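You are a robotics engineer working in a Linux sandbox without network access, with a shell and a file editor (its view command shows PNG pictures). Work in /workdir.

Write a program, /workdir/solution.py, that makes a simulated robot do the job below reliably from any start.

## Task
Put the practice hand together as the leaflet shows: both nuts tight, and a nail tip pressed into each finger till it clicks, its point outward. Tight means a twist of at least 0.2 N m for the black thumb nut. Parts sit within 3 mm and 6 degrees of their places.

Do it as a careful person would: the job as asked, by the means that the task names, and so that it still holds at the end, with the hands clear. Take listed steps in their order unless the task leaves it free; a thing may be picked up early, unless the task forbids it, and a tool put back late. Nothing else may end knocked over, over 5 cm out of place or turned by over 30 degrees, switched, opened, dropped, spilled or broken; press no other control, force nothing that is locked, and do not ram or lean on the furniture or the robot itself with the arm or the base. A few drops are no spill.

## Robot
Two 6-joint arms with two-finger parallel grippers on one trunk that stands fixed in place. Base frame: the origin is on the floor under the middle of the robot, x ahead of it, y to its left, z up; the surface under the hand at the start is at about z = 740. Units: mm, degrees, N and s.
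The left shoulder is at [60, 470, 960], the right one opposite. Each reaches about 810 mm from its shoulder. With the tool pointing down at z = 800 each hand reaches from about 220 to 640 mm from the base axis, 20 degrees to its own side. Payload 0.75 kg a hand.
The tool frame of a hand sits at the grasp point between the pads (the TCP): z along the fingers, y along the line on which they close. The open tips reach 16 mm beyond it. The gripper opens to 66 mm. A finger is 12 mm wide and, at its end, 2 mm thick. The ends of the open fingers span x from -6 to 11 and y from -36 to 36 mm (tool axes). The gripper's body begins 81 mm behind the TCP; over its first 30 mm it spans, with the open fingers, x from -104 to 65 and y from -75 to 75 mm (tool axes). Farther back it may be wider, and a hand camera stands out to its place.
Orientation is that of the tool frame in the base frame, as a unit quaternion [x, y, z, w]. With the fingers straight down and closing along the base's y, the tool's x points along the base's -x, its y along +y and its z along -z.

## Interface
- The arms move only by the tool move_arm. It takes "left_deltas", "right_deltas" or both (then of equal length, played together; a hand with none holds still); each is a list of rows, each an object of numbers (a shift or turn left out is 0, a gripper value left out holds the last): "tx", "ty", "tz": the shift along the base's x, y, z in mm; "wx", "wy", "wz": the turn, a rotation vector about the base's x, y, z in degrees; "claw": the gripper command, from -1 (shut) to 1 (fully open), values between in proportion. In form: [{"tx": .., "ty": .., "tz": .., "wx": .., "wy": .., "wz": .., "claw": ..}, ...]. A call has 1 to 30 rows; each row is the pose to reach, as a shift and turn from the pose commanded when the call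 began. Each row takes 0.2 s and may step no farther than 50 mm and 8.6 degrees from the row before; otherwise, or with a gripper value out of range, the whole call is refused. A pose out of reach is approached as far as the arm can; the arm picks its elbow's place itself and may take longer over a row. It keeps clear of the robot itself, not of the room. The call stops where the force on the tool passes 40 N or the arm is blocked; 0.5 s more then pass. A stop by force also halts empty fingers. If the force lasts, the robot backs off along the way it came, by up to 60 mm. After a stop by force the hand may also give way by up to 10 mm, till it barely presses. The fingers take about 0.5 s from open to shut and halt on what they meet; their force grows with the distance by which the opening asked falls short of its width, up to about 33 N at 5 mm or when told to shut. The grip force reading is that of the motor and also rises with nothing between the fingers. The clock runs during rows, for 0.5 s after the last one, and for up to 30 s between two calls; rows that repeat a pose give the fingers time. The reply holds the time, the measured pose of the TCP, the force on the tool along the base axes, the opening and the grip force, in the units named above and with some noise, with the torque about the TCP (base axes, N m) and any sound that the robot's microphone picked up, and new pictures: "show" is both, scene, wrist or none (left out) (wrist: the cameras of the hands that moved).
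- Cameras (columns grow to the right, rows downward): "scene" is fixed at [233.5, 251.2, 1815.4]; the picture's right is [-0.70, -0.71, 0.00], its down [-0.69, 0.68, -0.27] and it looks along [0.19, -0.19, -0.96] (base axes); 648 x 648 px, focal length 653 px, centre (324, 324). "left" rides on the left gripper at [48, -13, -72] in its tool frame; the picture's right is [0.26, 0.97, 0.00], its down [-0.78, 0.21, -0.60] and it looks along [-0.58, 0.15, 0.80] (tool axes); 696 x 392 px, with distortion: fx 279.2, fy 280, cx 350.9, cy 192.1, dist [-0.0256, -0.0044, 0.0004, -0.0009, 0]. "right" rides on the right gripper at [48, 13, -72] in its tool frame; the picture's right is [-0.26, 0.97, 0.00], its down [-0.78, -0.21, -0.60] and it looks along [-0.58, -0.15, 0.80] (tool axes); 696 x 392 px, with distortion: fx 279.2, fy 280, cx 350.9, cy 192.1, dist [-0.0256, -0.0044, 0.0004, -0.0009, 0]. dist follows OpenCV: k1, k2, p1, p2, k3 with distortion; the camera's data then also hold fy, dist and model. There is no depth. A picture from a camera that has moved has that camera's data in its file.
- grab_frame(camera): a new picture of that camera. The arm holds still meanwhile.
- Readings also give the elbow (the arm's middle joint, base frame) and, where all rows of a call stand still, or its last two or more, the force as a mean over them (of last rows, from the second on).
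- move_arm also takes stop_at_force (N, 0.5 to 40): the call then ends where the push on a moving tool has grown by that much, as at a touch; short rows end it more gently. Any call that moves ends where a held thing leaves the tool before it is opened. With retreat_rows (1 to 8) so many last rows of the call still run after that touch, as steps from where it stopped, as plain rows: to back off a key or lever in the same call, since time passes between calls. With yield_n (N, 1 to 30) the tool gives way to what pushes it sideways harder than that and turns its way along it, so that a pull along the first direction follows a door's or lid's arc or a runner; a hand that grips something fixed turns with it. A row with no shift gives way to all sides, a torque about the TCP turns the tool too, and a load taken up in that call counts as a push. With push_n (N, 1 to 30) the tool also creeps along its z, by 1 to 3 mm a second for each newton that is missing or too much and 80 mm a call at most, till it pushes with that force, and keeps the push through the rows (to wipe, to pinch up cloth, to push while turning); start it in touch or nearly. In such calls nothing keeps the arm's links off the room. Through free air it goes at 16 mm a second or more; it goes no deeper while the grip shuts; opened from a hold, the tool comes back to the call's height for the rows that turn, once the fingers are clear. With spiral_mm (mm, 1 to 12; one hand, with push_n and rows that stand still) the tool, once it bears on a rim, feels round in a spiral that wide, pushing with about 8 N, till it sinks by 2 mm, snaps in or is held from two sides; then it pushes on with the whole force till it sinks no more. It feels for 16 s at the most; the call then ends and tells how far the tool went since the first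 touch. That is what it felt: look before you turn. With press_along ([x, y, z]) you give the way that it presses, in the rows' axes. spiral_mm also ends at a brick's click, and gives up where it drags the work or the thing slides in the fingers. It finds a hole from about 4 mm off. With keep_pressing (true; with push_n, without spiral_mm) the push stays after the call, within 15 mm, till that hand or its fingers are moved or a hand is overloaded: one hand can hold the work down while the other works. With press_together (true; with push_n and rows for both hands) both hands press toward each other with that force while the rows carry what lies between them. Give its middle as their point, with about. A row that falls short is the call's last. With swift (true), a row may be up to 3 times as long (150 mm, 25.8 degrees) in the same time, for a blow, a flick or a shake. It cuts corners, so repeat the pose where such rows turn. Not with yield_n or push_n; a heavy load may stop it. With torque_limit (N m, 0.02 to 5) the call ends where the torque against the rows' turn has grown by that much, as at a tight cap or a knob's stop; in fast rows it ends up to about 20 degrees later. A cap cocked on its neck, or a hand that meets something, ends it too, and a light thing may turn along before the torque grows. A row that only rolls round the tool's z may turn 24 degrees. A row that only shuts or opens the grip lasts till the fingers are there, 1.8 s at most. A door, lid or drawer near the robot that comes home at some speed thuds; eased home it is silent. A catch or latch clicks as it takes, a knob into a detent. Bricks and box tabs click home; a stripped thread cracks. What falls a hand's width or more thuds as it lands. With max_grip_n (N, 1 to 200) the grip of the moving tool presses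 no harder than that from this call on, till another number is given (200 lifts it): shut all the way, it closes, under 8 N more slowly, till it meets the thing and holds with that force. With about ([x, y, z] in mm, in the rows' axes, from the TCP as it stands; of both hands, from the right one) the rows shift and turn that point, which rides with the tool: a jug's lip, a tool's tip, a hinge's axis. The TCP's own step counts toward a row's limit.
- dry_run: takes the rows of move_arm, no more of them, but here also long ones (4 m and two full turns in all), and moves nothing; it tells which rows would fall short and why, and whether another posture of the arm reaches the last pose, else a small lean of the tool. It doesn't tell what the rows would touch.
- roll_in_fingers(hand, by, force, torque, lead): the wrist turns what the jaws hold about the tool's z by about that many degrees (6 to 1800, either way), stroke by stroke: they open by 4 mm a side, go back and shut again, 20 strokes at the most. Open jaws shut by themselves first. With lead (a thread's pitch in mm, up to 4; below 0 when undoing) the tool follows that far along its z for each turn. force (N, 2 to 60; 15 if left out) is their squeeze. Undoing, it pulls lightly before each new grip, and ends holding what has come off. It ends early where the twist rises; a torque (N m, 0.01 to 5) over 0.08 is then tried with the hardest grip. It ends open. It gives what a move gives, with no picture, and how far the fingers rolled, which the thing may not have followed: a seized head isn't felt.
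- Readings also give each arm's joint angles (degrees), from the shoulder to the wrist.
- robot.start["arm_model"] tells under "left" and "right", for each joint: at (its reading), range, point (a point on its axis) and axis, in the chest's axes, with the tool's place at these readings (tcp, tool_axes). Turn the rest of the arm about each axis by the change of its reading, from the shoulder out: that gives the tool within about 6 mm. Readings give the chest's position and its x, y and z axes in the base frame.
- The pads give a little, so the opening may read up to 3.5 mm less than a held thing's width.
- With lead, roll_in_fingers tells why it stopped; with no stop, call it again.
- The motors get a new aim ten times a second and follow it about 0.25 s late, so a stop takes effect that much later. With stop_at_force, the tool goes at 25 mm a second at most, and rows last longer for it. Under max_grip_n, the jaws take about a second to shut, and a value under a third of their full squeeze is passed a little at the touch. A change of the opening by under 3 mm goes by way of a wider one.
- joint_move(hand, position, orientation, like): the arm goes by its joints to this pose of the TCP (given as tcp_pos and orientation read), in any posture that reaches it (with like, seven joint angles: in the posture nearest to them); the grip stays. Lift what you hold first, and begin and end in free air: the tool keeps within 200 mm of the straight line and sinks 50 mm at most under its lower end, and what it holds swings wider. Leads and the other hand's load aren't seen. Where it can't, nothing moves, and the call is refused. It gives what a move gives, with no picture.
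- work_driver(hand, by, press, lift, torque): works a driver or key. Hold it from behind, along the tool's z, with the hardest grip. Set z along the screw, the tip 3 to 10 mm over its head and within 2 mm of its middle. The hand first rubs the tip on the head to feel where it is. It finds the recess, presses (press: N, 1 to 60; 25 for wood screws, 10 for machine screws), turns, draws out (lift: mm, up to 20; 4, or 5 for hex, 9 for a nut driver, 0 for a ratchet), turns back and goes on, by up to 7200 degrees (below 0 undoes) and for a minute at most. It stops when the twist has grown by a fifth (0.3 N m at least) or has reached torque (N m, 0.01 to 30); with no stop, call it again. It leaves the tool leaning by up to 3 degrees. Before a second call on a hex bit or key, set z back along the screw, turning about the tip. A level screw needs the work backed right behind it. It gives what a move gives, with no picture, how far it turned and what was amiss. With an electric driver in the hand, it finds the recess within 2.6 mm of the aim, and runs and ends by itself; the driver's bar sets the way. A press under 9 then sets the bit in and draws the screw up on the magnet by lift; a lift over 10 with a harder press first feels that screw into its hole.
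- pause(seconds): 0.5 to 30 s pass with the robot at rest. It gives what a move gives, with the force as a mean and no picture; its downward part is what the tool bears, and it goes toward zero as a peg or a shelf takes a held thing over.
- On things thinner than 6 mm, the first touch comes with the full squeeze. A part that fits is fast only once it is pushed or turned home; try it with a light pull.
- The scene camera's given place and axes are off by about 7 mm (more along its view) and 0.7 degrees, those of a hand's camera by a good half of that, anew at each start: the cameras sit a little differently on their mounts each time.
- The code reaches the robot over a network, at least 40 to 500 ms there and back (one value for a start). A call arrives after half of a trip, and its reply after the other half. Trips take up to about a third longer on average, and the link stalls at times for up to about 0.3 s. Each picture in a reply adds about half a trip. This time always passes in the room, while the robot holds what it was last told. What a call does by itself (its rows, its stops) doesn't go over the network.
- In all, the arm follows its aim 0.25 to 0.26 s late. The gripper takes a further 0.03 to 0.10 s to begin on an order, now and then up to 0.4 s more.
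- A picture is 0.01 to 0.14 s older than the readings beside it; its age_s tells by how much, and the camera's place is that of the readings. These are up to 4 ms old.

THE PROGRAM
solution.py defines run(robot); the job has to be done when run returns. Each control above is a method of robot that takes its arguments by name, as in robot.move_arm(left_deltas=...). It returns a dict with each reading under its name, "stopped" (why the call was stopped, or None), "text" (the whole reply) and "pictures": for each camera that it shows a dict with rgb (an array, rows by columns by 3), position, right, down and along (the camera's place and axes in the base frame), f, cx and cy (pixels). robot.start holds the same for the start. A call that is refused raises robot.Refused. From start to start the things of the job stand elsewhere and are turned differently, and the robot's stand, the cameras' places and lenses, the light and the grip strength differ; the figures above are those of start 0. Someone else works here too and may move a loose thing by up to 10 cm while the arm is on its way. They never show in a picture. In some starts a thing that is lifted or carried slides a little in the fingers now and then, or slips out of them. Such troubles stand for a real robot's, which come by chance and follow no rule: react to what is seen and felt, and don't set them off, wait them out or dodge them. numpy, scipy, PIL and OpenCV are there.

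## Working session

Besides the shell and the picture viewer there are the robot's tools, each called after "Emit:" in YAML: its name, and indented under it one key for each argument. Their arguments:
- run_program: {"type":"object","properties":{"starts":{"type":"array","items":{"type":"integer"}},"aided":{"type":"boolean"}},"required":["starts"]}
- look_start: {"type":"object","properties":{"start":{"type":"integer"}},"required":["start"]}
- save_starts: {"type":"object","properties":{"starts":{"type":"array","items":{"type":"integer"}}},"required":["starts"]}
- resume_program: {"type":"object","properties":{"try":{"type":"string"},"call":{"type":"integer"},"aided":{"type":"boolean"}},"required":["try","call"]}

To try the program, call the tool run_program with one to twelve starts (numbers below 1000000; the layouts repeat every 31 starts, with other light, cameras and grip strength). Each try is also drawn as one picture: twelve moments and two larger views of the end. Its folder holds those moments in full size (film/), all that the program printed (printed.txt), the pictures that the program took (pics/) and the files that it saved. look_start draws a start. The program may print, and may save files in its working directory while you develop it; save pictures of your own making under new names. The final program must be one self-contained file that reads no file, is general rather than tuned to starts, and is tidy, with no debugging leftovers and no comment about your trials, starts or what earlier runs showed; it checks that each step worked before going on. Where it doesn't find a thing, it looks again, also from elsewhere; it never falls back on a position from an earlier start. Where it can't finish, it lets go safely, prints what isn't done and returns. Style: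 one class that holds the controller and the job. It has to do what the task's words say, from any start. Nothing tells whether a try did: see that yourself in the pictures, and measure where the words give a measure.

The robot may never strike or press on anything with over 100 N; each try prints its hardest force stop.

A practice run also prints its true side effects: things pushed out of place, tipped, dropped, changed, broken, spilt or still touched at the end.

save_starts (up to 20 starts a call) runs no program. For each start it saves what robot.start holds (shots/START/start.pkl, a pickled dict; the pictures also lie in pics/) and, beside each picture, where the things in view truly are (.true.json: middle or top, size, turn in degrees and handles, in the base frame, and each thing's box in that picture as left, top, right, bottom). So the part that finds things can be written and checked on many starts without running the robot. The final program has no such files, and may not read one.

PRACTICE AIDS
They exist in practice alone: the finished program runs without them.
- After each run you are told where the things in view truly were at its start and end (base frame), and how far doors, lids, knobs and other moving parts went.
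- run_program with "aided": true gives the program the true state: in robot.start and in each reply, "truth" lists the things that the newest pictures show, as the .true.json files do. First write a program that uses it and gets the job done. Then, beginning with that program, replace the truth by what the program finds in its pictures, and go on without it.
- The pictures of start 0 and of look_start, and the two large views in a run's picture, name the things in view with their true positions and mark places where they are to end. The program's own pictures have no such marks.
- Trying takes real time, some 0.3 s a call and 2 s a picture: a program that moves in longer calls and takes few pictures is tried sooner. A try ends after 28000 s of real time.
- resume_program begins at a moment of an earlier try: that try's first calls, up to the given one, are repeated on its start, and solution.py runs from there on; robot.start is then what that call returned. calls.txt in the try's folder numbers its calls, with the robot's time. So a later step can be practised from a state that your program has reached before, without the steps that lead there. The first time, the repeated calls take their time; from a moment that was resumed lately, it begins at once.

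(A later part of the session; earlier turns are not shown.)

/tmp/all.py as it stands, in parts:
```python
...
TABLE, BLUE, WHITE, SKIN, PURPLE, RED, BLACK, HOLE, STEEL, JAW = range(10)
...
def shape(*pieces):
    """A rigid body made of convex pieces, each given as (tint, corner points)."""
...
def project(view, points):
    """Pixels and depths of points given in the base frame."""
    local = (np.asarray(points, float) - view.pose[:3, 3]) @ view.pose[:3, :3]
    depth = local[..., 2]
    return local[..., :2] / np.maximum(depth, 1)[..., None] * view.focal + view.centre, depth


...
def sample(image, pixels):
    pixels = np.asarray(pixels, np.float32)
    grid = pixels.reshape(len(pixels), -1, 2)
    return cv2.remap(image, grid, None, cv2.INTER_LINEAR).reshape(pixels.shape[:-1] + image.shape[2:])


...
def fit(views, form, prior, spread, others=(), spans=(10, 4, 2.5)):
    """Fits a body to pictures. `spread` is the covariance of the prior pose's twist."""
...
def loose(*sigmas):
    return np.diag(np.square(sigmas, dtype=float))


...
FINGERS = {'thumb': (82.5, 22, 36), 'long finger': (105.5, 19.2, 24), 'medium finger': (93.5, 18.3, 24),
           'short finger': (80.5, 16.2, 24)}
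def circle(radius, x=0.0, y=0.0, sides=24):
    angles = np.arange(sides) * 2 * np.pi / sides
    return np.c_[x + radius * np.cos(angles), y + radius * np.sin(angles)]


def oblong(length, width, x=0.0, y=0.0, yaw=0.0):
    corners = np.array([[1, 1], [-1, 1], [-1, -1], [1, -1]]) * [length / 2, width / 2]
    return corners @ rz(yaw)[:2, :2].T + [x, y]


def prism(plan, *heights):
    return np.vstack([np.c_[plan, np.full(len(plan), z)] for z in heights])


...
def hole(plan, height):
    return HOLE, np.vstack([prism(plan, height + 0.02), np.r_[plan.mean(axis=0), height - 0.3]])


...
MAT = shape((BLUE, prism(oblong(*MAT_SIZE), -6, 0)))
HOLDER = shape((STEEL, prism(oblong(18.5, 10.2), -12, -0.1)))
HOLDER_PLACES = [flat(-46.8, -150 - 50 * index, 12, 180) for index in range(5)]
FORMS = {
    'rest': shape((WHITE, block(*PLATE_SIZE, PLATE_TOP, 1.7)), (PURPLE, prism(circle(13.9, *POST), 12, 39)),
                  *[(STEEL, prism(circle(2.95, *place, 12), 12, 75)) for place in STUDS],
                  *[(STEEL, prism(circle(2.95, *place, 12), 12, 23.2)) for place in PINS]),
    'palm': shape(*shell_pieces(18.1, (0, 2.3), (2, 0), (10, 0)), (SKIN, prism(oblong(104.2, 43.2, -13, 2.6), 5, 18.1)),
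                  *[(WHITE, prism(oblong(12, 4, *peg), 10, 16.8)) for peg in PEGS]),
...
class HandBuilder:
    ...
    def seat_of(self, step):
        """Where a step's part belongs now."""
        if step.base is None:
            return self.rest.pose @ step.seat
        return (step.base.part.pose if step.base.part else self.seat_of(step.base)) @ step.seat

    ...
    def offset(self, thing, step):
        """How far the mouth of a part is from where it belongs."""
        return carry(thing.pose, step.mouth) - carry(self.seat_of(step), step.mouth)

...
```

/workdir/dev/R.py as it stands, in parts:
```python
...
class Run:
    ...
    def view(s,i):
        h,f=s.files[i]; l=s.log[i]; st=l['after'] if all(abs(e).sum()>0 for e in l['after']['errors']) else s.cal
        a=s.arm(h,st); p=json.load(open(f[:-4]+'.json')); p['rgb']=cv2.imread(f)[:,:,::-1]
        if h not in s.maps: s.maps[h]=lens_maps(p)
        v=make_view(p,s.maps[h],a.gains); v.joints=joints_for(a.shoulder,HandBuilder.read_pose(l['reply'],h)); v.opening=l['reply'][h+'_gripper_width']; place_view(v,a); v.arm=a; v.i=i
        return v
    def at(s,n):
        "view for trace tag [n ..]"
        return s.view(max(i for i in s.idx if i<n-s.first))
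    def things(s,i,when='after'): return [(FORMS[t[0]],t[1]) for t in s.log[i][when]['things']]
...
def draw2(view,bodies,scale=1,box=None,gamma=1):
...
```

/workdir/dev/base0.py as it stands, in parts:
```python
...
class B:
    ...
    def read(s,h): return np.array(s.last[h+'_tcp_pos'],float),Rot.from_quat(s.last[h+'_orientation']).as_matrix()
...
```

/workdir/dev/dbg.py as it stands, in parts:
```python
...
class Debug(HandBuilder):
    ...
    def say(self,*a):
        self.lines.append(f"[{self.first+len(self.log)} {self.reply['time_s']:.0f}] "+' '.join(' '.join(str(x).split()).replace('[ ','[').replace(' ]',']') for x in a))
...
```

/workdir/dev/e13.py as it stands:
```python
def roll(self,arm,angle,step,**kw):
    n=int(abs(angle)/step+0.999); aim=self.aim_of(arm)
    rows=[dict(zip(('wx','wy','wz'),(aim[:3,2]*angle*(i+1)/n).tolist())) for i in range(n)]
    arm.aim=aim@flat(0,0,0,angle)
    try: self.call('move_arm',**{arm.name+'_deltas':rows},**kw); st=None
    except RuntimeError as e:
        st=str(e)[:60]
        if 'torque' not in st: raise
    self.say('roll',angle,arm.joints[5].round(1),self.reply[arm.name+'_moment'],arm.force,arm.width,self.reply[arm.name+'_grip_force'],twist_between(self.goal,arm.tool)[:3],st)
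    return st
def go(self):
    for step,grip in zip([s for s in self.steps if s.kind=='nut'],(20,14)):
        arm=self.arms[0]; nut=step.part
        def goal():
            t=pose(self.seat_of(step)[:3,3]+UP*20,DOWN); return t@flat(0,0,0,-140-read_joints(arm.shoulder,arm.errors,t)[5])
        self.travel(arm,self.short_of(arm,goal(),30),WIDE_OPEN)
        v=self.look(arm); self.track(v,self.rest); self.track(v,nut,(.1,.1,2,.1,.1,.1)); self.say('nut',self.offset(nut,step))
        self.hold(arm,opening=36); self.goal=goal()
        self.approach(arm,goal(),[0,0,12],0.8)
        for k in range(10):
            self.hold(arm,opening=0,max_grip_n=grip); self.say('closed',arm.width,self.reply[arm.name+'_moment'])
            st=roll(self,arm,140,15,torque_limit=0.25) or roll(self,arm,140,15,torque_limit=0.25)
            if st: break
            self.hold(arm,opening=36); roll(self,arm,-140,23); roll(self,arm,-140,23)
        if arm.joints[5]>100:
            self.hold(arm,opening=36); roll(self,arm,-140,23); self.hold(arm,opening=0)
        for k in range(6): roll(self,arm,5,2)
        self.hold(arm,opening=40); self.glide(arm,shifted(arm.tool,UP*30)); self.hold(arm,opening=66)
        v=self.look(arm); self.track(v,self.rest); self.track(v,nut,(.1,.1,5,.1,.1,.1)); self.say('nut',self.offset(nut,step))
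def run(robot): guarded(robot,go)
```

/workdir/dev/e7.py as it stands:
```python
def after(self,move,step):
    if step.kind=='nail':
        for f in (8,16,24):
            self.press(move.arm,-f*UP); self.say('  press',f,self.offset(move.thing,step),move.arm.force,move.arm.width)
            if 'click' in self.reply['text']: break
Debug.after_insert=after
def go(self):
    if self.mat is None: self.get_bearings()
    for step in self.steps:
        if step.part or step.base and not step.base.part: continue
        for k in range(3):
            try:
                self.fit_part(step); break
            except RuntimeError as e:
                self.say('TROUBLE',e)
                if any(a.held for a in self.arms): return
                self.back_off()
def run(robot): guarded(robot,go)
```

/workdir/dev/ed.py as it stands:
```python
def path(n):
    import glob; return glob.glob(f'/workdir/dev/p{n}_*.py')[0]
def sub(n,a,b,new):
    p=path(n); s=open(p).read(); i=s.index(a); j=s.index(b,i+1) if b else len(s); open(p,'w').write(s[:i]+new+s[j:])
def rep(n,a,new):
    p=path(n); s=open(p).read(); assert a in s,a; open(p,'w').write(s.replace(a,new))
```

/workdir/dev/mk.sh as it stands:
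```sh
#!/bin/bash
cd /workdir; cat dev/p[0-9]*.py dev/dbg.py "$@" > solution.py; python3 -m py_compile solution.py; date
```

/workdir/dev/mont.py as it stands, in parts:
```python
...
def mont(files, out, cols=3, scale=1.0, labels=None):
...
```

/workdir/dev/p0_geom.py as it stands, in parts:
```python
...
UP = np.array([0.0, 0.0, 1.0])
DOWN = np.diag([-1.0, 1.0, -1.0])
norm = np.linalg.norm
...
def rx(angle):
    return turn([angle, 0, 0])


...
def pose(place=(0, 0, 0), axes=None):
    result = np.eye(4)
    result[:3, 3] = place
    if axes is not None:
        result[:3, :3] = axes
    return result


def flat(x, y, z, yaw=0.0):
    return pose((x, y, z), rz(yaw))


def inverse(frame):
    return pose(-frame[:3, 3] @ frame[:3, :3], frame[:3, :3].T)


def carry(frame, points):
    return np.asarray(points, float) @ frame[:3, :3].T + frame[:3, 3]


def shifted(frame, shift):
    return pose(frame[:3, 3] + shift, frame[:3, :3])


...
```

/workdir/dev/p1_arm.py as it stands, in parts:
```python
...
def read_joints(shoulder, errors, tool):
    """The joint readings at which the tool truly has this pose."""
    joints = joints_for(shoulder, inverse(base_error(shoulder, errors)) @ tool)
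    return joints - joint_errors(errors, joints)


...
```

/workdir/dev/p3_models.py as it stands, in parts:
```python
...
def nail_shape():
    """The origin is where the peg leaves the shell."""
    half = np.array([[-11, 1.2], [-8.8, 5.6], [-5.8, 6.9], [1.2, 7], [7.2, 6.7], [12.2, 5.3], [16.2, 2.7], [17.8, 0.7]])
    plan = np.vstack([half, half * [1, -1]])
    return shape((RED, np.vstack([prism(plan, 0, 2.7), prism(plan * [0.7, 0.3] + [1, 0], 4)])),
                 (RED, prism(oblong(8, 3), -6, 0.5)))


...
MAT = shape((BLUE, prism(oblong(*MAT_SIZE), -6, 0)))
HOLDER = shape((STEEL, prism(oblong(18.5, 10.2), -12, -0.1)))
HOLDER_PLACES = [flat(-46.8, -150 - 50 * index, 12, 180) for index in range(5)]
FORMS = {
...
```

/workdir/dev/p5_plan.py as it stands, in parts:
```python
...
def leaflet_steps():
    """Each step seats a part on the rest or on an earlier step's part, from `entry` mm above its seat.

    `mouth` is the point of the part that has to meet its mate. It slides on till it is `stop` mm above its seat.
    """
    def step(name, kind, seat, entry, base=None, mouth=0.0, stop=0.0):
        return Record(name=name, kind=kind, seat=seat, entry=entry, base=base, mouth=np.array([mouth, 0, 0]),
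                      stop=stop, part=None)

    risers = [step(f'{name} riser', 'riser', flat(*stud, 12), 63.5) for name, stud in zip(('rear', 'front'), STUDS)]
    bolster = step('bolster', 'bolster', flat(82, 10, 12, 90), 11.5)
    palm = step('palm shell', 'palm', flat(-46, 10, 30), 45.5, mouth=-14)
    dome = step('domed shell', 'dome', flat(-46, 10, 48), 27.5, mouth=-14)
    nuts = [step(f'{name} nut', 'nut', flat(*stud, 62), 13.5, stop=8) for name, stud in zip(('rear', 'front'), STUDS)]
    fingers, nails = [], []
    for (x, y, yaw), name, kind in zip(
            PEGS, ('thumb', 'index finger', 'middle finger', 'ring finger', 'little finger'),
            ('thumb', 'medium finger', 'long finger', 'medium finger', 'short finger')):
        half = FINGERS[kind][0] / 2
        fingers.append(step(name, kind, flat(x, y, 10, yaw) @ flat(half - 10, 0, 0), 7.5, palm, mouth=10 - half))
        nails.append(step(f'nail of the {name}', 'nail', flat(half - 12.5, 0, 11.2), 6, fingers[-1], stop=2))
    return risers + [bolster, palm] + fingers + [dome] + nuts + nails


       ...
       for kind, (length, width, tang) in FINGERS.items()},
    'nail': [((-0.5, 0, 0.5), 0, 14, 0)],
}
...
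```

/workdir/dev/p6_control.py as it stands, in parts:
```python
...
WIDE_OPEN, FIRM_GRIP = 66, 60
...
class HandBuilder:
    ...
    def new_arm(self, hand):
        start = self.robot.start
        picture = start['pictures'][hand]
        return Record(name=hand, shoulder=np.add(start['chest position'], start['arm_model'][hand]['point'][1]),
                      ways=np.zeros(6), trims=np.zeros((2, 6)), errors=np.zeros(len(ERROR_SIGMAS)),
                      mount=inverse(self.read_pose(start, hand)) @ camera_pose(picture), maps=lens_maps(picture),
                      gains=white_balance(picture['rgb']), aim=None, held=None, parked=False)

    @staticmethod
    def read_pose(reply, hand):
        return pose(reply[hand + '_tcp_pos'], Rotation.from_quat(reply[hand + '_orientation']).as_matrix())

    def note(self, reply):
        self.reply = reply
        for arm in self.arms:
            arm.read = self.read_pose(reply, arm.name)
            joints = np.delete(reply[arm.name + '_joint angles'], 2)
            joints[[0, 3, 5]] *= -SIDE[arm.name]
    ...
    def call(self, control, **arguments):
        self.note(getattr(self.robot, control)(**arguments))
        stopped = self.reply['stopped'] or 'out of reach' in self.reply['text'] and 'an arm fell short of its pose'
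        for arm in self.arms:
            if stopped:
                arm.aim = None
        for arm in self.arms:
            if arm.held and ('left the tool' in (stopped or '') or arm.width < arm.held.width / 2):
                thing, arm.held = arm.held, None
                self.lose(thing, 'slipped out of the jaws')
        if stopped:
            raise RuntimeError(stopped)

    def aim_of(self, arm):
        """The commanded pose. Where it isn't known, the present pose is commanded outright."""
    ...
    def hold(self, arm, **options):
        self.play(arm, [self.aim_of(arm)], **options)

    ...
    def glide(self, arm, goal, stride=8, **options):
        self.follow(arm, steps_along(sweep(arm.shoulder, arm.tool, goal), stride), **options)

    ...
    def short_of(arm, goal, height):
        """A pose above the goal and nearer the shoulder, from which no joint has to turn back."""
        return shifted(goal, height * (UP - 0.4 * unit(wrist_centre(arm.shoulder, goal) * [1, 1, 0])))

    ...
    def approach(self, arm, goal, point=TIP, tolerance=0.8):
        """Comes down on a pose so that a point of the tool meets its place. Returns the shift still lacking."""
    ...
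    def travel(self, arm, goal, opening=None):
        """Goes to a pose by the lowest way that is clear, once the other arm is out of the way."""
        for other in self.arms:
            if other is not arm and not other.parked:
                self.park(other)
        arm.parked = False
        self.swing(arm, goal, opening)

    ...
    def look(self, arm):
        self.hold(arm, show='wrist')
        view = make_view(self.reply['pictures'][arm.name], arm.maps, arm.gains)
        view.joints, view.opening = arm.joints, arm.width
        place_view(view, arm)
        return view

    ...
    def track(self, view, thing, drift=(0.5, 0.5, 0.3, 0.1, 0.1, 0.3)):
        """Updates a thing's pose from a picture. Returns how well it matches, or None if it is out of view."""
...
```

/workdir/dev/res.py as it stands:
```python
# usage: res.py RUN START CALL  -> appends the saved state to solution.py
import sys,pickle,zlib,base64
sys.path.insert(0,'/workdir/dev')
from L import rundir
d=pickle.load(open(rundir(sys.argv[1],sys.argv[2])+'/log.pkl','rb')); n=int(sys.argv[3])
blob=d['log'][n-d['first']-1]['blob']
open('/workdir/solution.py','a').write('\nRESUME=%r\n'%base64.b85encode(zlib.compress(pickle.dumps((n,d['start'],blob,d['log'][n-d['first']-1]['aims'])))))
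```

```bash
cd /workdir; d=$(ls -dt runs/* | head -1); echo $d; grep -v "roll -140" $d/trace.txt | cut -c1-170 | head -70
```

```text
runs/021_start23
[450 731] track rest 0.99 153 [-0.43 0.18 -0.38 -0.05 0.09 0.02] [0.26 0.11 0.27 0.17 0.18 0.1]
[450 731] track nut 0.77 186 [0.05 -0. -0.11 -0.35 0.15 0.25] [0.14 0.17 0.3 0.63 0.67 1.33]
[450 731] nut [-0.17 0.03 6.55]
[459 742] approach [2.6 0.3 -7.7] [0.9 0.1 -1.3] [-0.5 0.2 -1.2] [-0.7 0.1 -1.2] [-1.9 -0. -1.] [-2. -0.2 -0.8] [-2.3 -0.2 -0.7] [0.4 0.2 0.]
[460 743] closed 25.0 [-0.06, -0.01, 0.04]
[461 746] roll 140 -0.4 [0.19, 0.19, 0.16] [-3. 1.2 6.7] 25.0 18.6 [-0.37 0.5 -1.09] None
[462 748] roll 140 139.8 [0.02, 0.09, 0.11] [-1.8 0.6 1.9] 25.0 19.0 [2.11 -0.5 -1.54] None
[466 755] closed 24.2 [-0.11, -0.01, 0.04]
[467 758] roll 140 -0.1 [0.09, 0.09, 0.14] [-3.5 2.2 3.1] 24.2 20.1 [0.05 0.32 -2.81] None
[468 760] roll 140 139.6 [0.17, 0.12, 0.11] [1.5 -2.4 3.] 24.2 19.7 [2.36 -0.42 -3.16] None
[472 767] closed 23.4 [0.12, 0.16, -0.01]
[473 772] roll 140 -0.2 [0.13, 0.03, 0.23] [-1.2 1.1 0.2] 23.4 17.9 [1.49 -0.91 -3.42] None
[474 775] roll 140 139.2 [-0.06, -0.16, 0.22] [-2.3 0.6 2.6] 23.4 17.5 [1.04 -0.54 -3.41] None
[478 781] closed 23.4 [-0.02, 0.13, 0.01]
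[479 785] roll 140 -0.6 [-0.04, -0.1, 0.2] [-4.1 3.7 0.5] 23.0 19.0 [1.16 0.02 -3.51] None
[480 788] roll 140 139.3 [0.04, 0.19, 0.22] [0.1 -1.3 0.6] 23.0 18.4 [2.47 -0.44 -3.65] None
[484 794] closed 24.6 [0.06, 0.23, -0.04]
[485 798] roll 140 -0.7 [-0.02, 0.1, 0.33] [-3.6 1.5 -0.3] 24.6 19.1 [2.1 -0.8 -3.64] None
[486 801] roll 140 139.2 [-0.06, -0.01, 0.2] [-3.7 2.8 0.1] 24.6 19.2 [1.34 -0.35 -3.49] None
[490 807] closed 23.8 [0.07, 0.17, -0.05]
[491 811] roll 140 -0.2 [0.07, 0.15, 0.14] [0.3 -2.1 -0.2] 23.4 18.0 [3.32 -1.75 -3.26] None
[492 814] roll 140 139.2 [-0.13, -0.22, 0.22] [-2.3 1.4 4.1] 23.4 17.7 [0.6 -0.73 -3.59] None
[496 820] closed 23.4 [0.01, -0.19, 0.01]
[497 824] roll 140 -0.4 [0.03, 0.17, 0.21] [1.1 -2.6 1.5] 23.4 18.5 [2.91 -0.98 -3.36] None
[498 826] roll 140 138.9 [-0.16, -0.19, 0.29] [-1.6 1.4 2.7] 23.0 17.6 [1.53 -0.46 -3.53] None
[502 833] closed 24.2 [0.02, -0.12, -0.01]
[503 837] roll 140 -0.7 [-0.13, 0.0, 0.22] [-1.5 2.1 1.3] 23.4 19.4 [2.41 -0.38 -3.45] None
[504 840] roll 140 139.6 [0.26, 0.02, 0.2] [1.1 -1.3 0.3] 23.4 19.7 [2.55 -0.45 -3.53] None
[508 846] closed 23.8 [0.06, 0.04, 0.0]
[509 849] roll 140 -75.7 [0.06, -0.02, -0.14] [-2.8 1. -1.8] 23.8 18.8 [-0.22 -2.49 -3.54] stopped in row 6 (left hand): the torque grew by the amount
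[511 851] roll 5 -71.4 [-0.04, -0.1, 0.26] [-0.2 -1. -0.1] 23.8 18.9 [-0.22 -2.39 -3.54] None
[512 853] roll 5 -66.5 [-0.2, -0.17, 0.31] [0.4 -0.8 0.2] 23.8 18.8 [-0.42 -2.19 -3.65] None
[513 854] roll 5 -61.2 [-0.13, -0.13, 0.27] [-1.6 1.7 -1.4] 23.8 18.8 [-0.46 -2.17 -3.73] None
[514 855] roll 5 -56.2 [-0.11, -0.09, 0.29] [-1.5 1.1 -1.1] 23.8 19.0 [-0.54 -1.89 -3.73] None
[515 856] roll 5 -51.3 [-0.25, -0.12, 0.23] [-3.1 3.7 -2.3] 23.8 18.3 [-0.56 -1.68 -3.82] None
[516 858] roll 5 -46.4 [-0.17, -0.07, 0.25] [-2.6 3.1 -2.7] 23.8 19.0 [-0.85 -1.03 -3.73] None
[520 862] track rest 0.97 56 [1.51 -0.56 0.57 0. -0.13 -0.59] [0.38 0.15 0.36 0.18 0.2 0.15]
[520 862] track nut 0.96 126 [1.24 0.26 -7.36 0.17 -0.18 1.38] [0.29 0.14 0.45 0.55 0.56 2.99]
[520 862] nut [1.06 0.29 -0.81]
[522 866] track rest 0.9 97 [0.19 0.68 -0.66 0.02 0.01 -0.03] [0.16 0.16 0.19 0.15 0.16 0.13]
[522 866] track nut 0.78 184 [-0.13 0.01 -0.39 -0.06 0.02 0.15] [0.1 0.16 0.3 0.51 0.49 1.32]
[522 866] nut [0.05 0.3 5.95]
[526 872] approach [2.8 -1.1 -7.1] [0.5 -0.9 -2.6] [-0. 0.1 -0.5] [-0.1 0.1 0.2]
[527 874] closed 25.0 [-0.06, -0.01, -0.05]
[528 876] roll 140 -1.1 [0.09, 0.1, 0.09] [3.3 -4.5 5.4] 25.0 11.3 [0.21 -0.98 -0.48] None
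[529 879] roll 140 139.2 [0.06, -0.02, 0.06] [-3.9 5.9 0.4] 25.0 11.8 [-0.24 -0.55 -0.67] None
[533 886] closed 25.0 [0.01, 0.03, -0.02]
[534 888] roll 140 -1.0 [-0.01, -0.04, 0.07] [-1.7 2.3 0.6] 25.0 11.9 [-0.21 -0.47 -1.98] None
[535 891] roll 140 139.1 [-0.01, 0.0, 0.15] [-1.8 3.9 0.2] 25.0 12.0 [0.26 -0.64 -2.] None
[539 898] closed 24.2 [-0.09, -0.11, -0.03]
[540 901] roll 140 -1.0 [-0.08, -0.16, 0.16] [-3.9 5.7 -0.1] 24.2 13.1 [-0.19 -0.51 -3.47] None
[541 904] roll 140 139.1 [-0.12, -0.11, 0.19] [-1.6 3.7 0.] 23.8 13.1 [0.15 -0.38 -3.56] None
[545 911] closed 23.8 [-0.1, -0.07, -0.07]
[546 913] roll 140 -1.0 [-0.11, -0.1, 0.08] [-3.6 4.9 -1.] 23.4 11.9 [-0.21 -0.31 -3.06] None
[547 916] roll 140 138.7 [0.01, -0.01, 0.09] [-1.2 1.4 -0.7] 23.4 11.5 [0.25 -0.77 -3.48] None
[551 922] closed 24.6 [-0.04, -0.14, -0.07]
[552 926] roll 140 -1.1 [0.03, 0.11, 0.15] [1.6 -3.5 3.2] 23.4 11.6 [-0.21 -0.42 -3.56] None
[553 928] roll 140 138.6 [-0.23, -0.11, 0.21] [-3.4 4.1 0.3] 23.4 12.2 [0.47 -0.58 -3.37] None
[557 935] closed 24.2 [-0.08, -0.13, -0.05]
[558 938] roll 140 -1.2 [-0.03, -0.08, 0.09] [-4.6 6.3 0.8] 23.4 12.4 [-1.12 0.39 -3.05] None
[559 940] roll 140 138.9 [-0.15, -0.19, 0.1] [-3.8 5.9 0.2] 23.4 12.8 [1.18 -0.86 -3.3] None
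[563 947] closed 24.6 [-0.14, -0.16, -0.05]
[564 950] roll 140 -0.9 [0.13, 0.03, 0.08] [0.6 -0.1 4.] 23.4 11.9 [-1.32 0.78 -3.65] None
[565 952] roll 140 138.8 [0.07, 0.03, 0.08] [-1.2 1.2 0.7] 23.4 12.4 [1.48 -0.79 -3.2] None
[569 959] closed 23.8 [-0.04, -0.13, -0.04]
[570 962] roll 140 -1.1 [-0.08, -0.09, 0.13] [-1.7 3.1 0.6] 23.4 12.6 [-0.54 -0.49 -2.94] None
[571 965] roll 140 139.1 [0.02, -0.05, 0.23] [-2.2 3.2 -0.7] 24.6 12.6 [0.88 -0.78 -3.38] None
[575 972] closed 23.8 [-0.09, -0.07, -0.03]
[576 974] roll 140 -64.6 [0.02, 0.02, -0.1] [-2. 2.1 1.1] 16.8 11.3 [-13.58 -4.88 -3.35] stopped in row 7 (left hand): the torque grew by the amount
[578 977] roll 5 -60.1 [-0.09, -0.01, 0.13] [-1.7 1.4 2.4] 12.9 10.8 [-15.09 -3.63 -3.43] None
```

```bash
cd /workdir; grep -E "^\[4(4[0-9]|5[0-9]|6[0-4]) " runs/019_start54/trace.txt | cut -c1-150 | tail -19; cd dev; python3 - <<'E'
from R import *
ims=[]
for st,n in ((23,449),(23,457),(116,425),(54,453)):
    r=Run(19,st); v=r.at(n); th=r.things(v.i)
    ims.append(draw2(v,th,4,(290,90,120,120)))
mont(ims,'/workdir/v/a.png',2,1)
E
```

```text
[441 699] enter [1.02 0.97 5.19] [-3.2 -5.7 0.9]
[442 700] pushed [-0.35 -1.18 3.44] [1.7 1.3 5.3]
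[444 702] track nail 0.91 59 [0.02 -0.02 0.02 0.19 -0.79 -0.09] [0.21 0.16 0.42 1.43 1.42 0.87]
[444 702] in [0.77 0.19 4.12] [0.36 -0.91 -0.29] [1.7 0.9 -0.4]
[447 706] track nail 0.9 58 [0.03 0.06 0.05 -0.1 -0.47 -0.03] [0.21 0.16 0.42 1.46 1.41 0.89]
[447 706] track thumb 0.88 35 [-0.4 0.01 -0.11 0.02 0.01 0.] [0.28 0.26 0.45 0.65 0.6 0.45]
[451 710] approach [2.9 -0.4 -7.3] [0.9 -0. -2.4] [-0. -0. -0.6] [-1.2 0.2 0.3] [-0.3 0.2 -0.1]
[452 711] enter [1.35 1.69 4.88] [-4.4 -7.1 1.]
[453 712] pushed [0.32 -0.46 2.72] [3.6 5. 0.8]
[455 714] track nail 0.64 55 [1.36 -0.93 0.07 0.66 -0.72 -5.88] [0.25 0.27 0.47 1.51 1.47 1.53]
[455 714] in [0.23 -1.48 1.69] [0.53 -0.56 -5.88] [-1.1 -2. 4.2]
[456 716] seated [-0.25 -0.42 1.58] [4.5 7.3 7.5]
[457 717] press 8 [-1.19 0.24 1.55] [-2.8 -3. 6.8] 9.9
[458 718] press 16 [-1.73 0.28 1.26] [-1.9 -3.1 14.6] 9.9
[459 719] press 24 [-1.71 0.3 1.15] [1.8 2.2 18.4] 9.9
[464 725] track rest 0.67 73 [-0.13 -0.6 0.42 -0.06 0.04 -0.09] [0.18 0.25 0.27 0.12 0.18 0.2]
[464 725] track nail 0.38 80 [1.25 3.21 -0.43 -0.1 0.06 2.86] [0.39 0.24 0.87 0.99 1. 1.66]
[464 725] final [0. 0. 2. -0. -0. 0.]
[464 725] TROUBLE the nail is not on its seat
```

View /workdir/v/a.png

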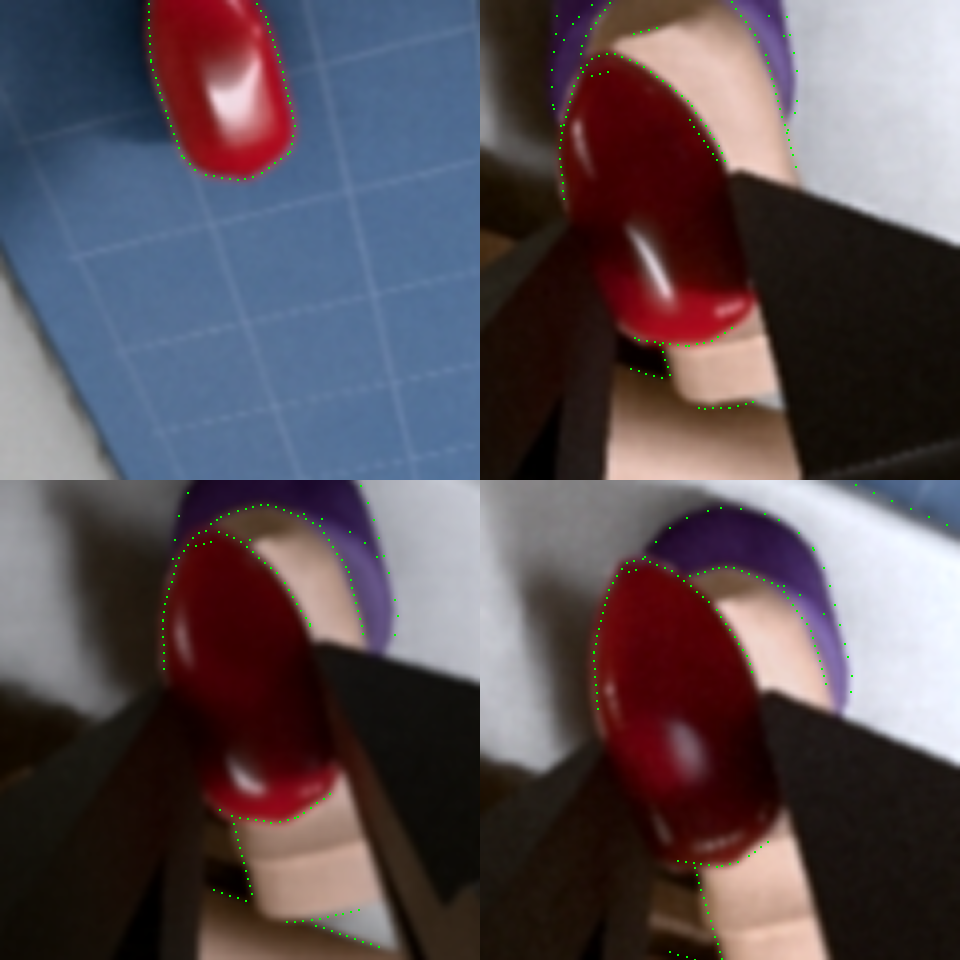

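```bash
cd /workdir/dev; python3 - <<'E'
from R import *
ims=[];lab=[]
r=Run(19,54)
def crop(v,P,w,s,th=[],g=0.6):
    c=project(v,P)[0]; return draw2(v,th,s,(int(c[0]-w/2),int(c[1]-w/2),w,w),g)
# fallen nail
nail=[t for t in r.log[472]['after']['things'] if t[0]=='nail'][-1][1]
for n in (468,470,472,476):
    v=r.at(n); ims.append(crop(v,nail[:3,3],50 if n<475 else 100,6 if n<475 else 3,[(FORMS['nail'],nail)]*(n<471))); lab.append(n)
# empty holder & sockets
best=[]
for st in (54,):
  r=Run(19,st)
  for i in r.idx:
    if i<500: continue
    v=r.view(i)
    for k,h in enumerate(HOLDER_PLACES[3:]):
        P=(r.cal['mat']@h); c,d=project(v,P[:3,3])
        if d>20 and sample(v.clear,c[None])[0]>.99: best.append((norm(P[:3,3]-v.pose[:3,3]),i,k,v,P))
for d,i,k,v,P in sorted(best,key=lambda b:b[0])[:2]:
    ims.append(crop(v,P[:3,3],75,4,[(HOLDER,P)])); lab.append(f'{i} {d:.0f}')
r=Run(19,23)
for n,name in ((204,'thumb'),(231,'index finger'),(257,'middle finger')):
    v=r.at(n); t=[t for t in r.log[v.i]['after']['things'] if t[3]==name][0]; P=carry(t[1],[FINGERS[t[0]][0]/2-12.5,0,11.2])
    ims.append(crop(v,P,75,4,[(FORMS[t[0]],t[1])],1)); lab.append(name)
mont(ims,'/workdir/v/a.png',3,1,lab)
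E
```

```text
(no output)
```

View /workdir/v/a.png

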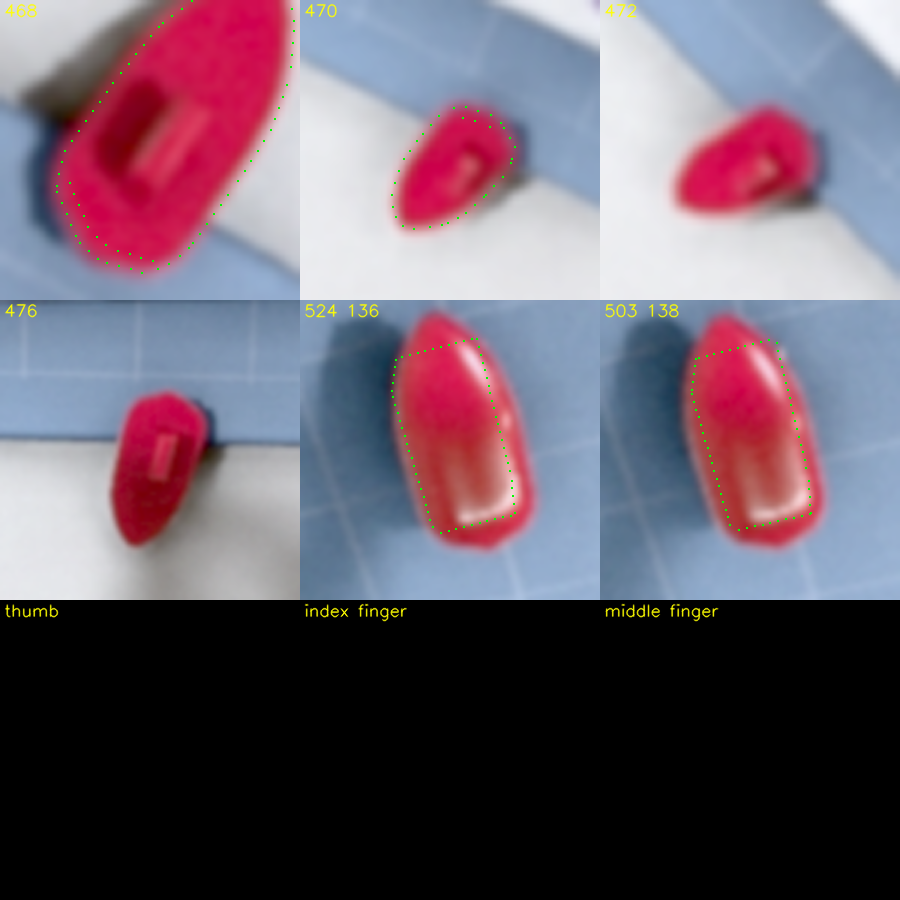

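```bash
cd /workdir/dev; python3 - <<'E'
from R import *
np.set_printoptions(precision=2,suppress=True)
ims=[];lab=[]
r=Run(19,54)
def crop(v,P,w,s,th=[],g=0.6,pts=None):
    c=project(v,P)[0]; o=np.array([int(c[0]-w/2),int(c[1]-w/2)]); im=draw2(v,th,s,(*o,w,w),g)
    if pts is not None:
        for p in (project(v,pts)[0]-o+.5)*s-.5: cv2.circle(im,tuple(p.round().astype(int)),2,(255,255,0),-1)
    return im
nail=[t for t in r.log[472]['after']['things'] if t[0]=='nail'][-1][1]
vs=[r.at(n) for n in (468,470,472,476)]
f=fit(vs,FORMS['nail'],nail,loose(2,2,2,10,10,10),[(MAT,r.cal['mat'])],(6,3,2,2,2)); print(f.score,f.pose)
for v in vs:
    g=fit([v],FORMS['nail'],f.pose,f.spread+loose(.3,.3,.3,.1,.1,.1),[(MAT,r.cal['mat'])],(3,2,2))
    d=norm(v.pose[:3,3]-nail[:3,3]); print(d); w=75 if d<200 else 50
    ims.append(crop(v,carry(g.pose,[3,0,0]),w,300//w,[(FORMS['nail'],g.pose)],1,carry(g.pose,prism(oblong(8,3),-6,0))))
r=Run(19,23)
for n,name in ((231,'index finger'),(257,'middle finger'),(346,'little finger'),(385,'thumb'),(447,'thumb')):
    v=r.at(n); t=[t for t in r.log[v.i]['after']['things'] if t[3]==name][0]; x=FINGERS[t[0]][0]/2-12.5;P=carry(t[1],[x,0,11.2]); print(project(v,P))
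r=Run(19,54); v=r.at(523)
for i in r.idx:
    if 510<i<524:
        v=r.view(i); P=r.cal['mat']@HOLDER_PLACES[4]; ims.append(crop(v,P[:3,3],50,6,[(HOLDER,P)],0.7,carry(P,prism(oblong(8,3),0))))
mont(ims,'/workdir/v/a.png',4,1)
E
```

```text
0.9289620403521004 [[ -0.84  -0.18  -0.51 302.16]
 [  0.23  -0.97  -0.04  31.74]
 [ -0.48  -0.15   0.86 749.59]
 [  0.     0.     0.     1.  ]]
177.139817960886
296.07505375599067
295.59357526612894
150.96595805996347
(array([ 259.53, -128.53]), array(68.33))
(array([ 221.79, -183.57]), array(53.36))
(array([371.08, 246.03]), array(125.72))
(array([ 780.8 , -107.43]), array(65.24))
(array([ 413.15, -227.14]), array(63.37))
```

View /workdir/v/a.png

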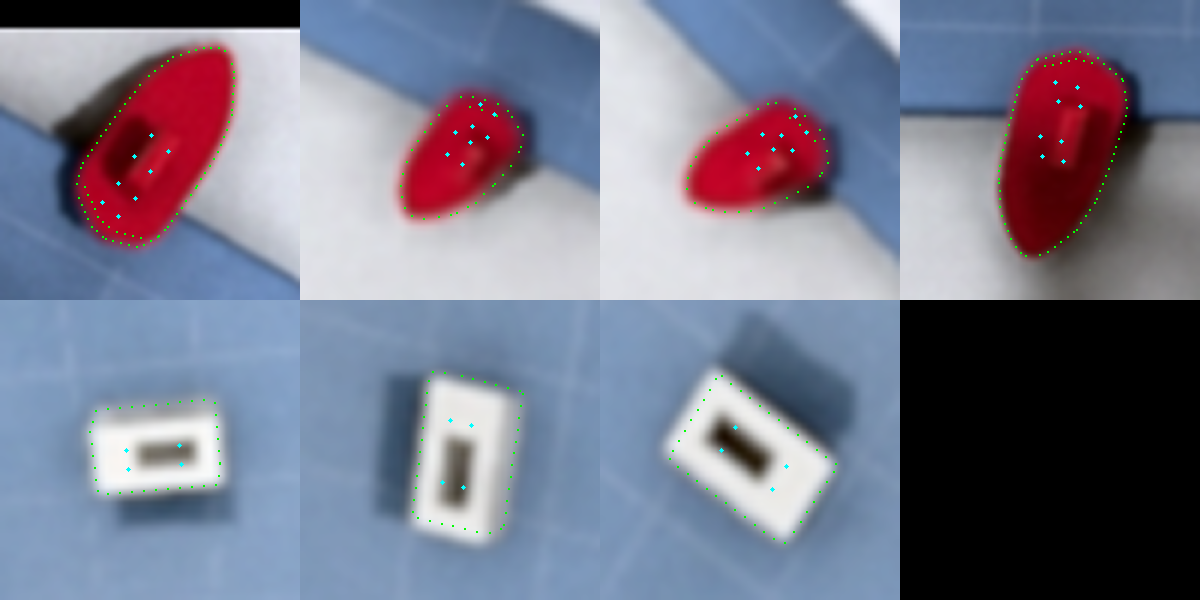

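```bash
cd /workdir/dev; python3 - <<'E'
from R import *
np.set_printoptions(precision=2,suppress=True)
r=Run(19,54); mat=r.cal['mat']
vs=[r.view(i) for i in r.idx if 510<i<523]
P=mat@HOLDER_PLACES[4]
for L,W in ((18.5,10.2),(20,11),(20,12),(21,12)):
    B=shape((WHITE,prism(oblong(L,W),-12,0)))
    f=fit(vs,B,P,loose(2,2,1,.1,.1,2),[(MAT,mat)],(4,3,2,2)); print(L,W,round(f.score,2),(inverse(P)@f.pose)[:3,3])
for L,W in ((8.2,3),(9,3.3),(9,4)):
    S=shape(hole(oblong(L,W),0))
    for dx in (-2.4,2.4):
        g=fit(vs,S,f.pose@pose([dx,0,0]),loose(2,2,.2,.1,.1,1),[(B,f.pose@pose([0,0,-0.5]))],(2.5,2,2)); print(' slot',L,W,round(g.score,2),(inverse(P)@g.pose)[:3,3])
# nails in survey, relative to their holders
for t in r.cal['things']:
    if t[0]=='nail':
        print(min(((inverse(mat@h)@t[1])[:3,3] for h in HOLDER_PLACES),key=norm))
def crop(v,P,w,s,th=[],g=0.6,pts=None):
    c=project(v,P)[0]; o=np.array([int(c[0]-w/2),int(c[1]-w/2)]); im=draw2(v,th,s,(*o,w,w),g)
    if pts is not None:
        for p in (project(v,pts)[0]-o+.5)*s-.5: cv2.circle(im,tuple(p.round().astype(int)),2,(255,255,0),-1)
    return im
nail=[t for t in r.log[472]['after']['things'] if t[0]=='nail'][-1][1]@pose([0,0,3],rx(180))
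vs=[r.at(n) for n in (468,470,472,476)]; ims=[]
f=fit(vs,FORMS['nail'],nail,loose(2,2,2,10,10,10),[(MAT,r.cal['mat'])],(6,3,2,2,2)); print(f.score,f.pose[:3])
for v in vs:
    g=fit([v],FORMS['nail'],f.pose,f.spread+loose(.3,.3,.3,.1,.1,.1),[(MAT,r.cal['mat'])],(3,2,2))
    d=norm(v.pose[:3,3]-nail[:3,3]); w=75 if d<200 else 50
    ims.append(crop(v,carry(g.pose,[3,0,0]),w,450//w,[(FORMS['nail'],g.pose)],1,carry(g.pose,prism(oblong(8,3),-6,0))))
mont([ims[0],ims[3]],'/workdir/v/a.png',2,1)
E
```

```text
18.5 10.2 0.94 [-0.88  0.08 -0.22]
20 11 0.92 [-0.64 -0.01 -0.36]
20 12 0.8 [-0.65 -0.64 -0.4 ]
21 12 0.7 [ 0.16 -0.71 -0.13]
 slot 8.2 3 0.95 [-2.06 -0.14 -0.12]
 slot 8.2 3 0.69 [ 1.87 -0.25 -0.12]
 slot 9 3.3 0.99 [-2.19 -0.13 -0.13]
 slot 9 3.3 0.66 [ 1.78 -0.21 -0.13]
 slot 9 4 0.99 [-2.2  -0.23 -0.13]
 slot 9 4 0.68 [ 1.98 -0.26 -0.13]
[-0.37 -0.28  0.14]
[-0.28 -0.04  0.38]
[-0.42 -0.42  0.07]
[-0.4  -0.19  0.26]
[-0.43 -0.25  0.22]
0.929769415743651 [[ -0.84   0.19   0.51 300.79]
 [  0.24   0.97   0.02  31.65]
 [ -0.49   0.14  -0.86 751.93]]
```

View /workdir/v/a.png

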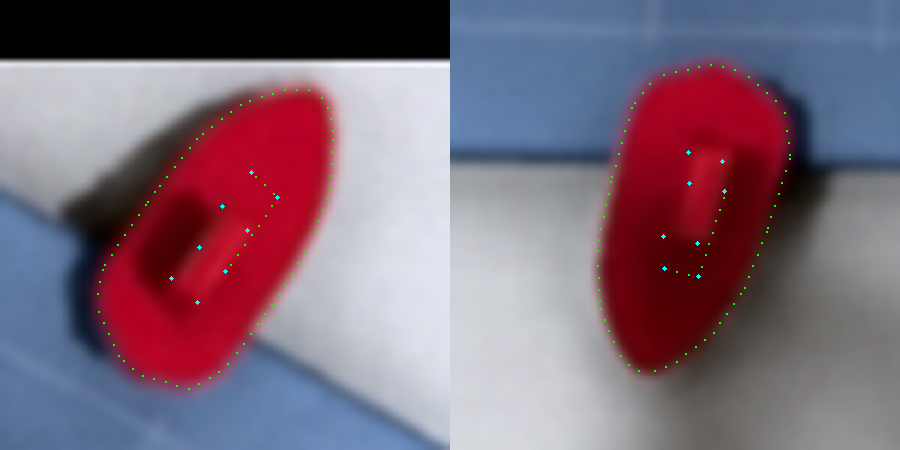

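```bash
cd /workdir/dev && python3 - <<'E'
from ed import *
rep(3,"[[-11, 1.2], [-8.8, 5.6], [-5.8, 6.9], [1.2, 7], [7.2, 6.7], [12.2, 5.3], [16.2, 2.7], [17.8, 0.7]]","[[-9.2, 1.2], [-7, 5.6], [-4, 6.9], [3, 7], [9, 6.7], [14, 5.3], [18, 2.7], [19.5, 0.7]]")
rep(3,"HOLDER = shape((STEEL, prism(oblong(18.5, 10.2), -12, -0.1)))","HOLDER = shape((WHITE, prism(oblong(19.3, 10.4, 1.4), -12, -0.1)))")
rep(3,"flat(-46.8, -150","flat(-44.7, -150")
rep(5,"'nail': [((-0.5, 0, 0.5), 0, 14, 0)]","'nail': [((0.8, 0, 0.5), 0, 14, 0)]")
rep(5,"13.5, stop=8)","13.5, stop=6.5)")
rep(6,"""        if stopped:
            raise RuntimeError(stopped)""","""        if stopped and 'torque grew' not in stopped:
            raise RuntimeError(stopped)""")
rep(6,"""    @staticmethod
    def lead(""",'''    def roll(self, arm, angle, stride, **options):
        """Turns the tool about its own axis."""
        aim = self.aim_of(arm)
        rows = [dict(zip(('wx', 'wy', 'wz'), (aim[:3, 2] * part).tolist()))
                for part in np.linspace(0, angle, int(abs(angle) / stride) + 2)[1:]]
        arm.aim = aim @ flat(0, 0, 0, angle)
        self.call('move_arm', **{arm.name + '_deltas': rows}, **options)

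    @staticmethod
    def lead(''')
s=open('e13.py').read()
s=s[:s.index('def go(self)')]+'''def go(self):
    for step,lim in zip([s for s in self.steps if s.kind=='nut'],(0.3,None)):
        arm=self.arms[0]; nut=step.part
        def goal():
            t=pose(self.seat_of(step)[:3,3]+UP*22,DOWN); return t@flat(0,0,0,-140-read_joints(arm.shoulder,arm.errors,t)[5])
        self.travel(arm,self.short_of(arm,goal(),30),WIDE_OPEN)
        v=self.look(arm); self.track(v,self.rest); self.track(v,nut,(.1,.1,2,.1,.1,.1)); self.say('nut',self.offset(nut,step))
        self.hold(arm,opening=36); self.goal=goal()
        self.approach(arm,goal(),[0,0,12],0.8)
        for k in range(5 if lim else 2):
            self.hold(arm,opening=0,max_grip_n=60); self.say('closed',arm.width,self.reply[arm.name+'_moment'])
            st=roll(self,arm,280,10,torque_limit=0.3)
            self.hold(arm,opening=36); roll(self,arm,-140-arm.joints[5],23)
        if not lim:
            self.hold(arm,opening=0)
            for k in range(14): roll(self,arm,20,5)
        self.hold(arm,opening=40); self.glide(arm,shifted(arm.tool,UP*30)); self.hold(arm,opening=66)
        v=self.look(arm); self.track(v,self.rest); self.track(v,nut,(.1,.1,5,.1,.1,.1)); self.say('nut',self.offset(nut,step))
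    go2(self)
'''+open('e7.py').read().replace('def go(','def go2(')
open('e13.py','w').write(s.replace("self.call('move_arm',**{arm.name+'_deltas':rows},**kw); st=None","self.call('move_arm',**{arm.name+'_deltas':rows},**kw); st=(self.reply['stopped'] or '')[:20]"))
E
bash mk.sh dev/e13.py && python3 res.py 19 23 447
```

```text
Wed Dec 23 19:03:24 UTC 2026
```

Emit:
resume_program:
  try: "019_start23"
  call: 447

```text
start 23: the program ran to its end; ended at 1017 s after 197 calls; force stops 0; side effects: hand tip is still touched; picture: runs/022_start23/film.png
truly, at the start (base frame, mm): hand rest middle [423.0, 22.0, 784.0], turned 3.0 degrees; round riser middle [626.0, 259.0, 749.0], turned 120.0 degrees; round riser middle [420.0, 321.0, 755.0], turned -6.0 degrees; finger bolster middle [359.0, 213.0, 760.0], turned 164.0 degrees; palm shell middle [517.0, 205.0, 755.0], turned -90.0 degrees; practice thumb middle [572.0, -443.0, 749.0], turned 1.0 degrees; medium practice finger middle [591.0, -57.0, 755.0], turned 168.0 degrees; long practice finger middle [499.0, -368.0, 755.0], turned -29.0 degrees; medium practice finger middle [522.0, -234.0, 755.0], turned -90.0 degrees; short practice finger middle [297.0, -182.0, 752.0], turned 168.0 degrees; domed hand shell middle [603.0, 361.0, 753.0], turned -93.0 degrees; black thumb nut middle [601.0, -154.0, 752.0], turned 77.0 degrees; black thumb nut middle [299.0, 39.0, 747.0], turned 2.0 degrees; red nail tip middle [408.0, -130.0, 757.0], turned -90.0 degrees; red nail tip middle [408.0, -180.0, 757.0], turned -90.0 degrees; red nail tip middle [408.0, -230.0, 757.0], turned -90.0 degrees
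truly, at the end (base frame, mm): hand rest middle [425.0, 22.0, 784.0], turned 2.0 degrees; finger bolster middle [438.0, -59.0, 772.0], turned 2.0 degrees; palm shell middle [432.0, 68.0, 785.0], turned 2.0 degrees; practice thumb middle [374.0, 39.0, 795.0], turned -49.0 degrees; medium practice finger middle [448.0, -27.0, 795.0], turned 4.0 degrees; long practice finger middle [423.0, -34.0, 795.0], turned -2.0 degrees; medium practice finger middle [393.0, -28.0, 795.0], turned -14.0 degrees; short practice finger middle [478.0, -18.0, 795.0], turned 19.0 degrees; domed hand shell middle [433.0, 69.0, 801.0], turned 3.0 degrees; black thumb nut middle [434.0, 50.0, 818.0], turned -9.0 degrees; black thumb nut middle [431.0, 116.0, 817.0], turned 96.0 degrees; red nail tip middle [408.0, -130.0, 757.0], turned -90.0 degrees; red nail tip middle [408.0, -180.0, 757.0], turned -90.0 degrees; red nail tip middle [408.0, -230.0, 757.0], turned -90.0 degrees; red nail tip middle [388.0, -65.0, 818.0], turned -15.0 degrees; red nail tip middle [348.0, 17.0, 798.0], turned -49.0 degrees
wall 445 cpu 4
```

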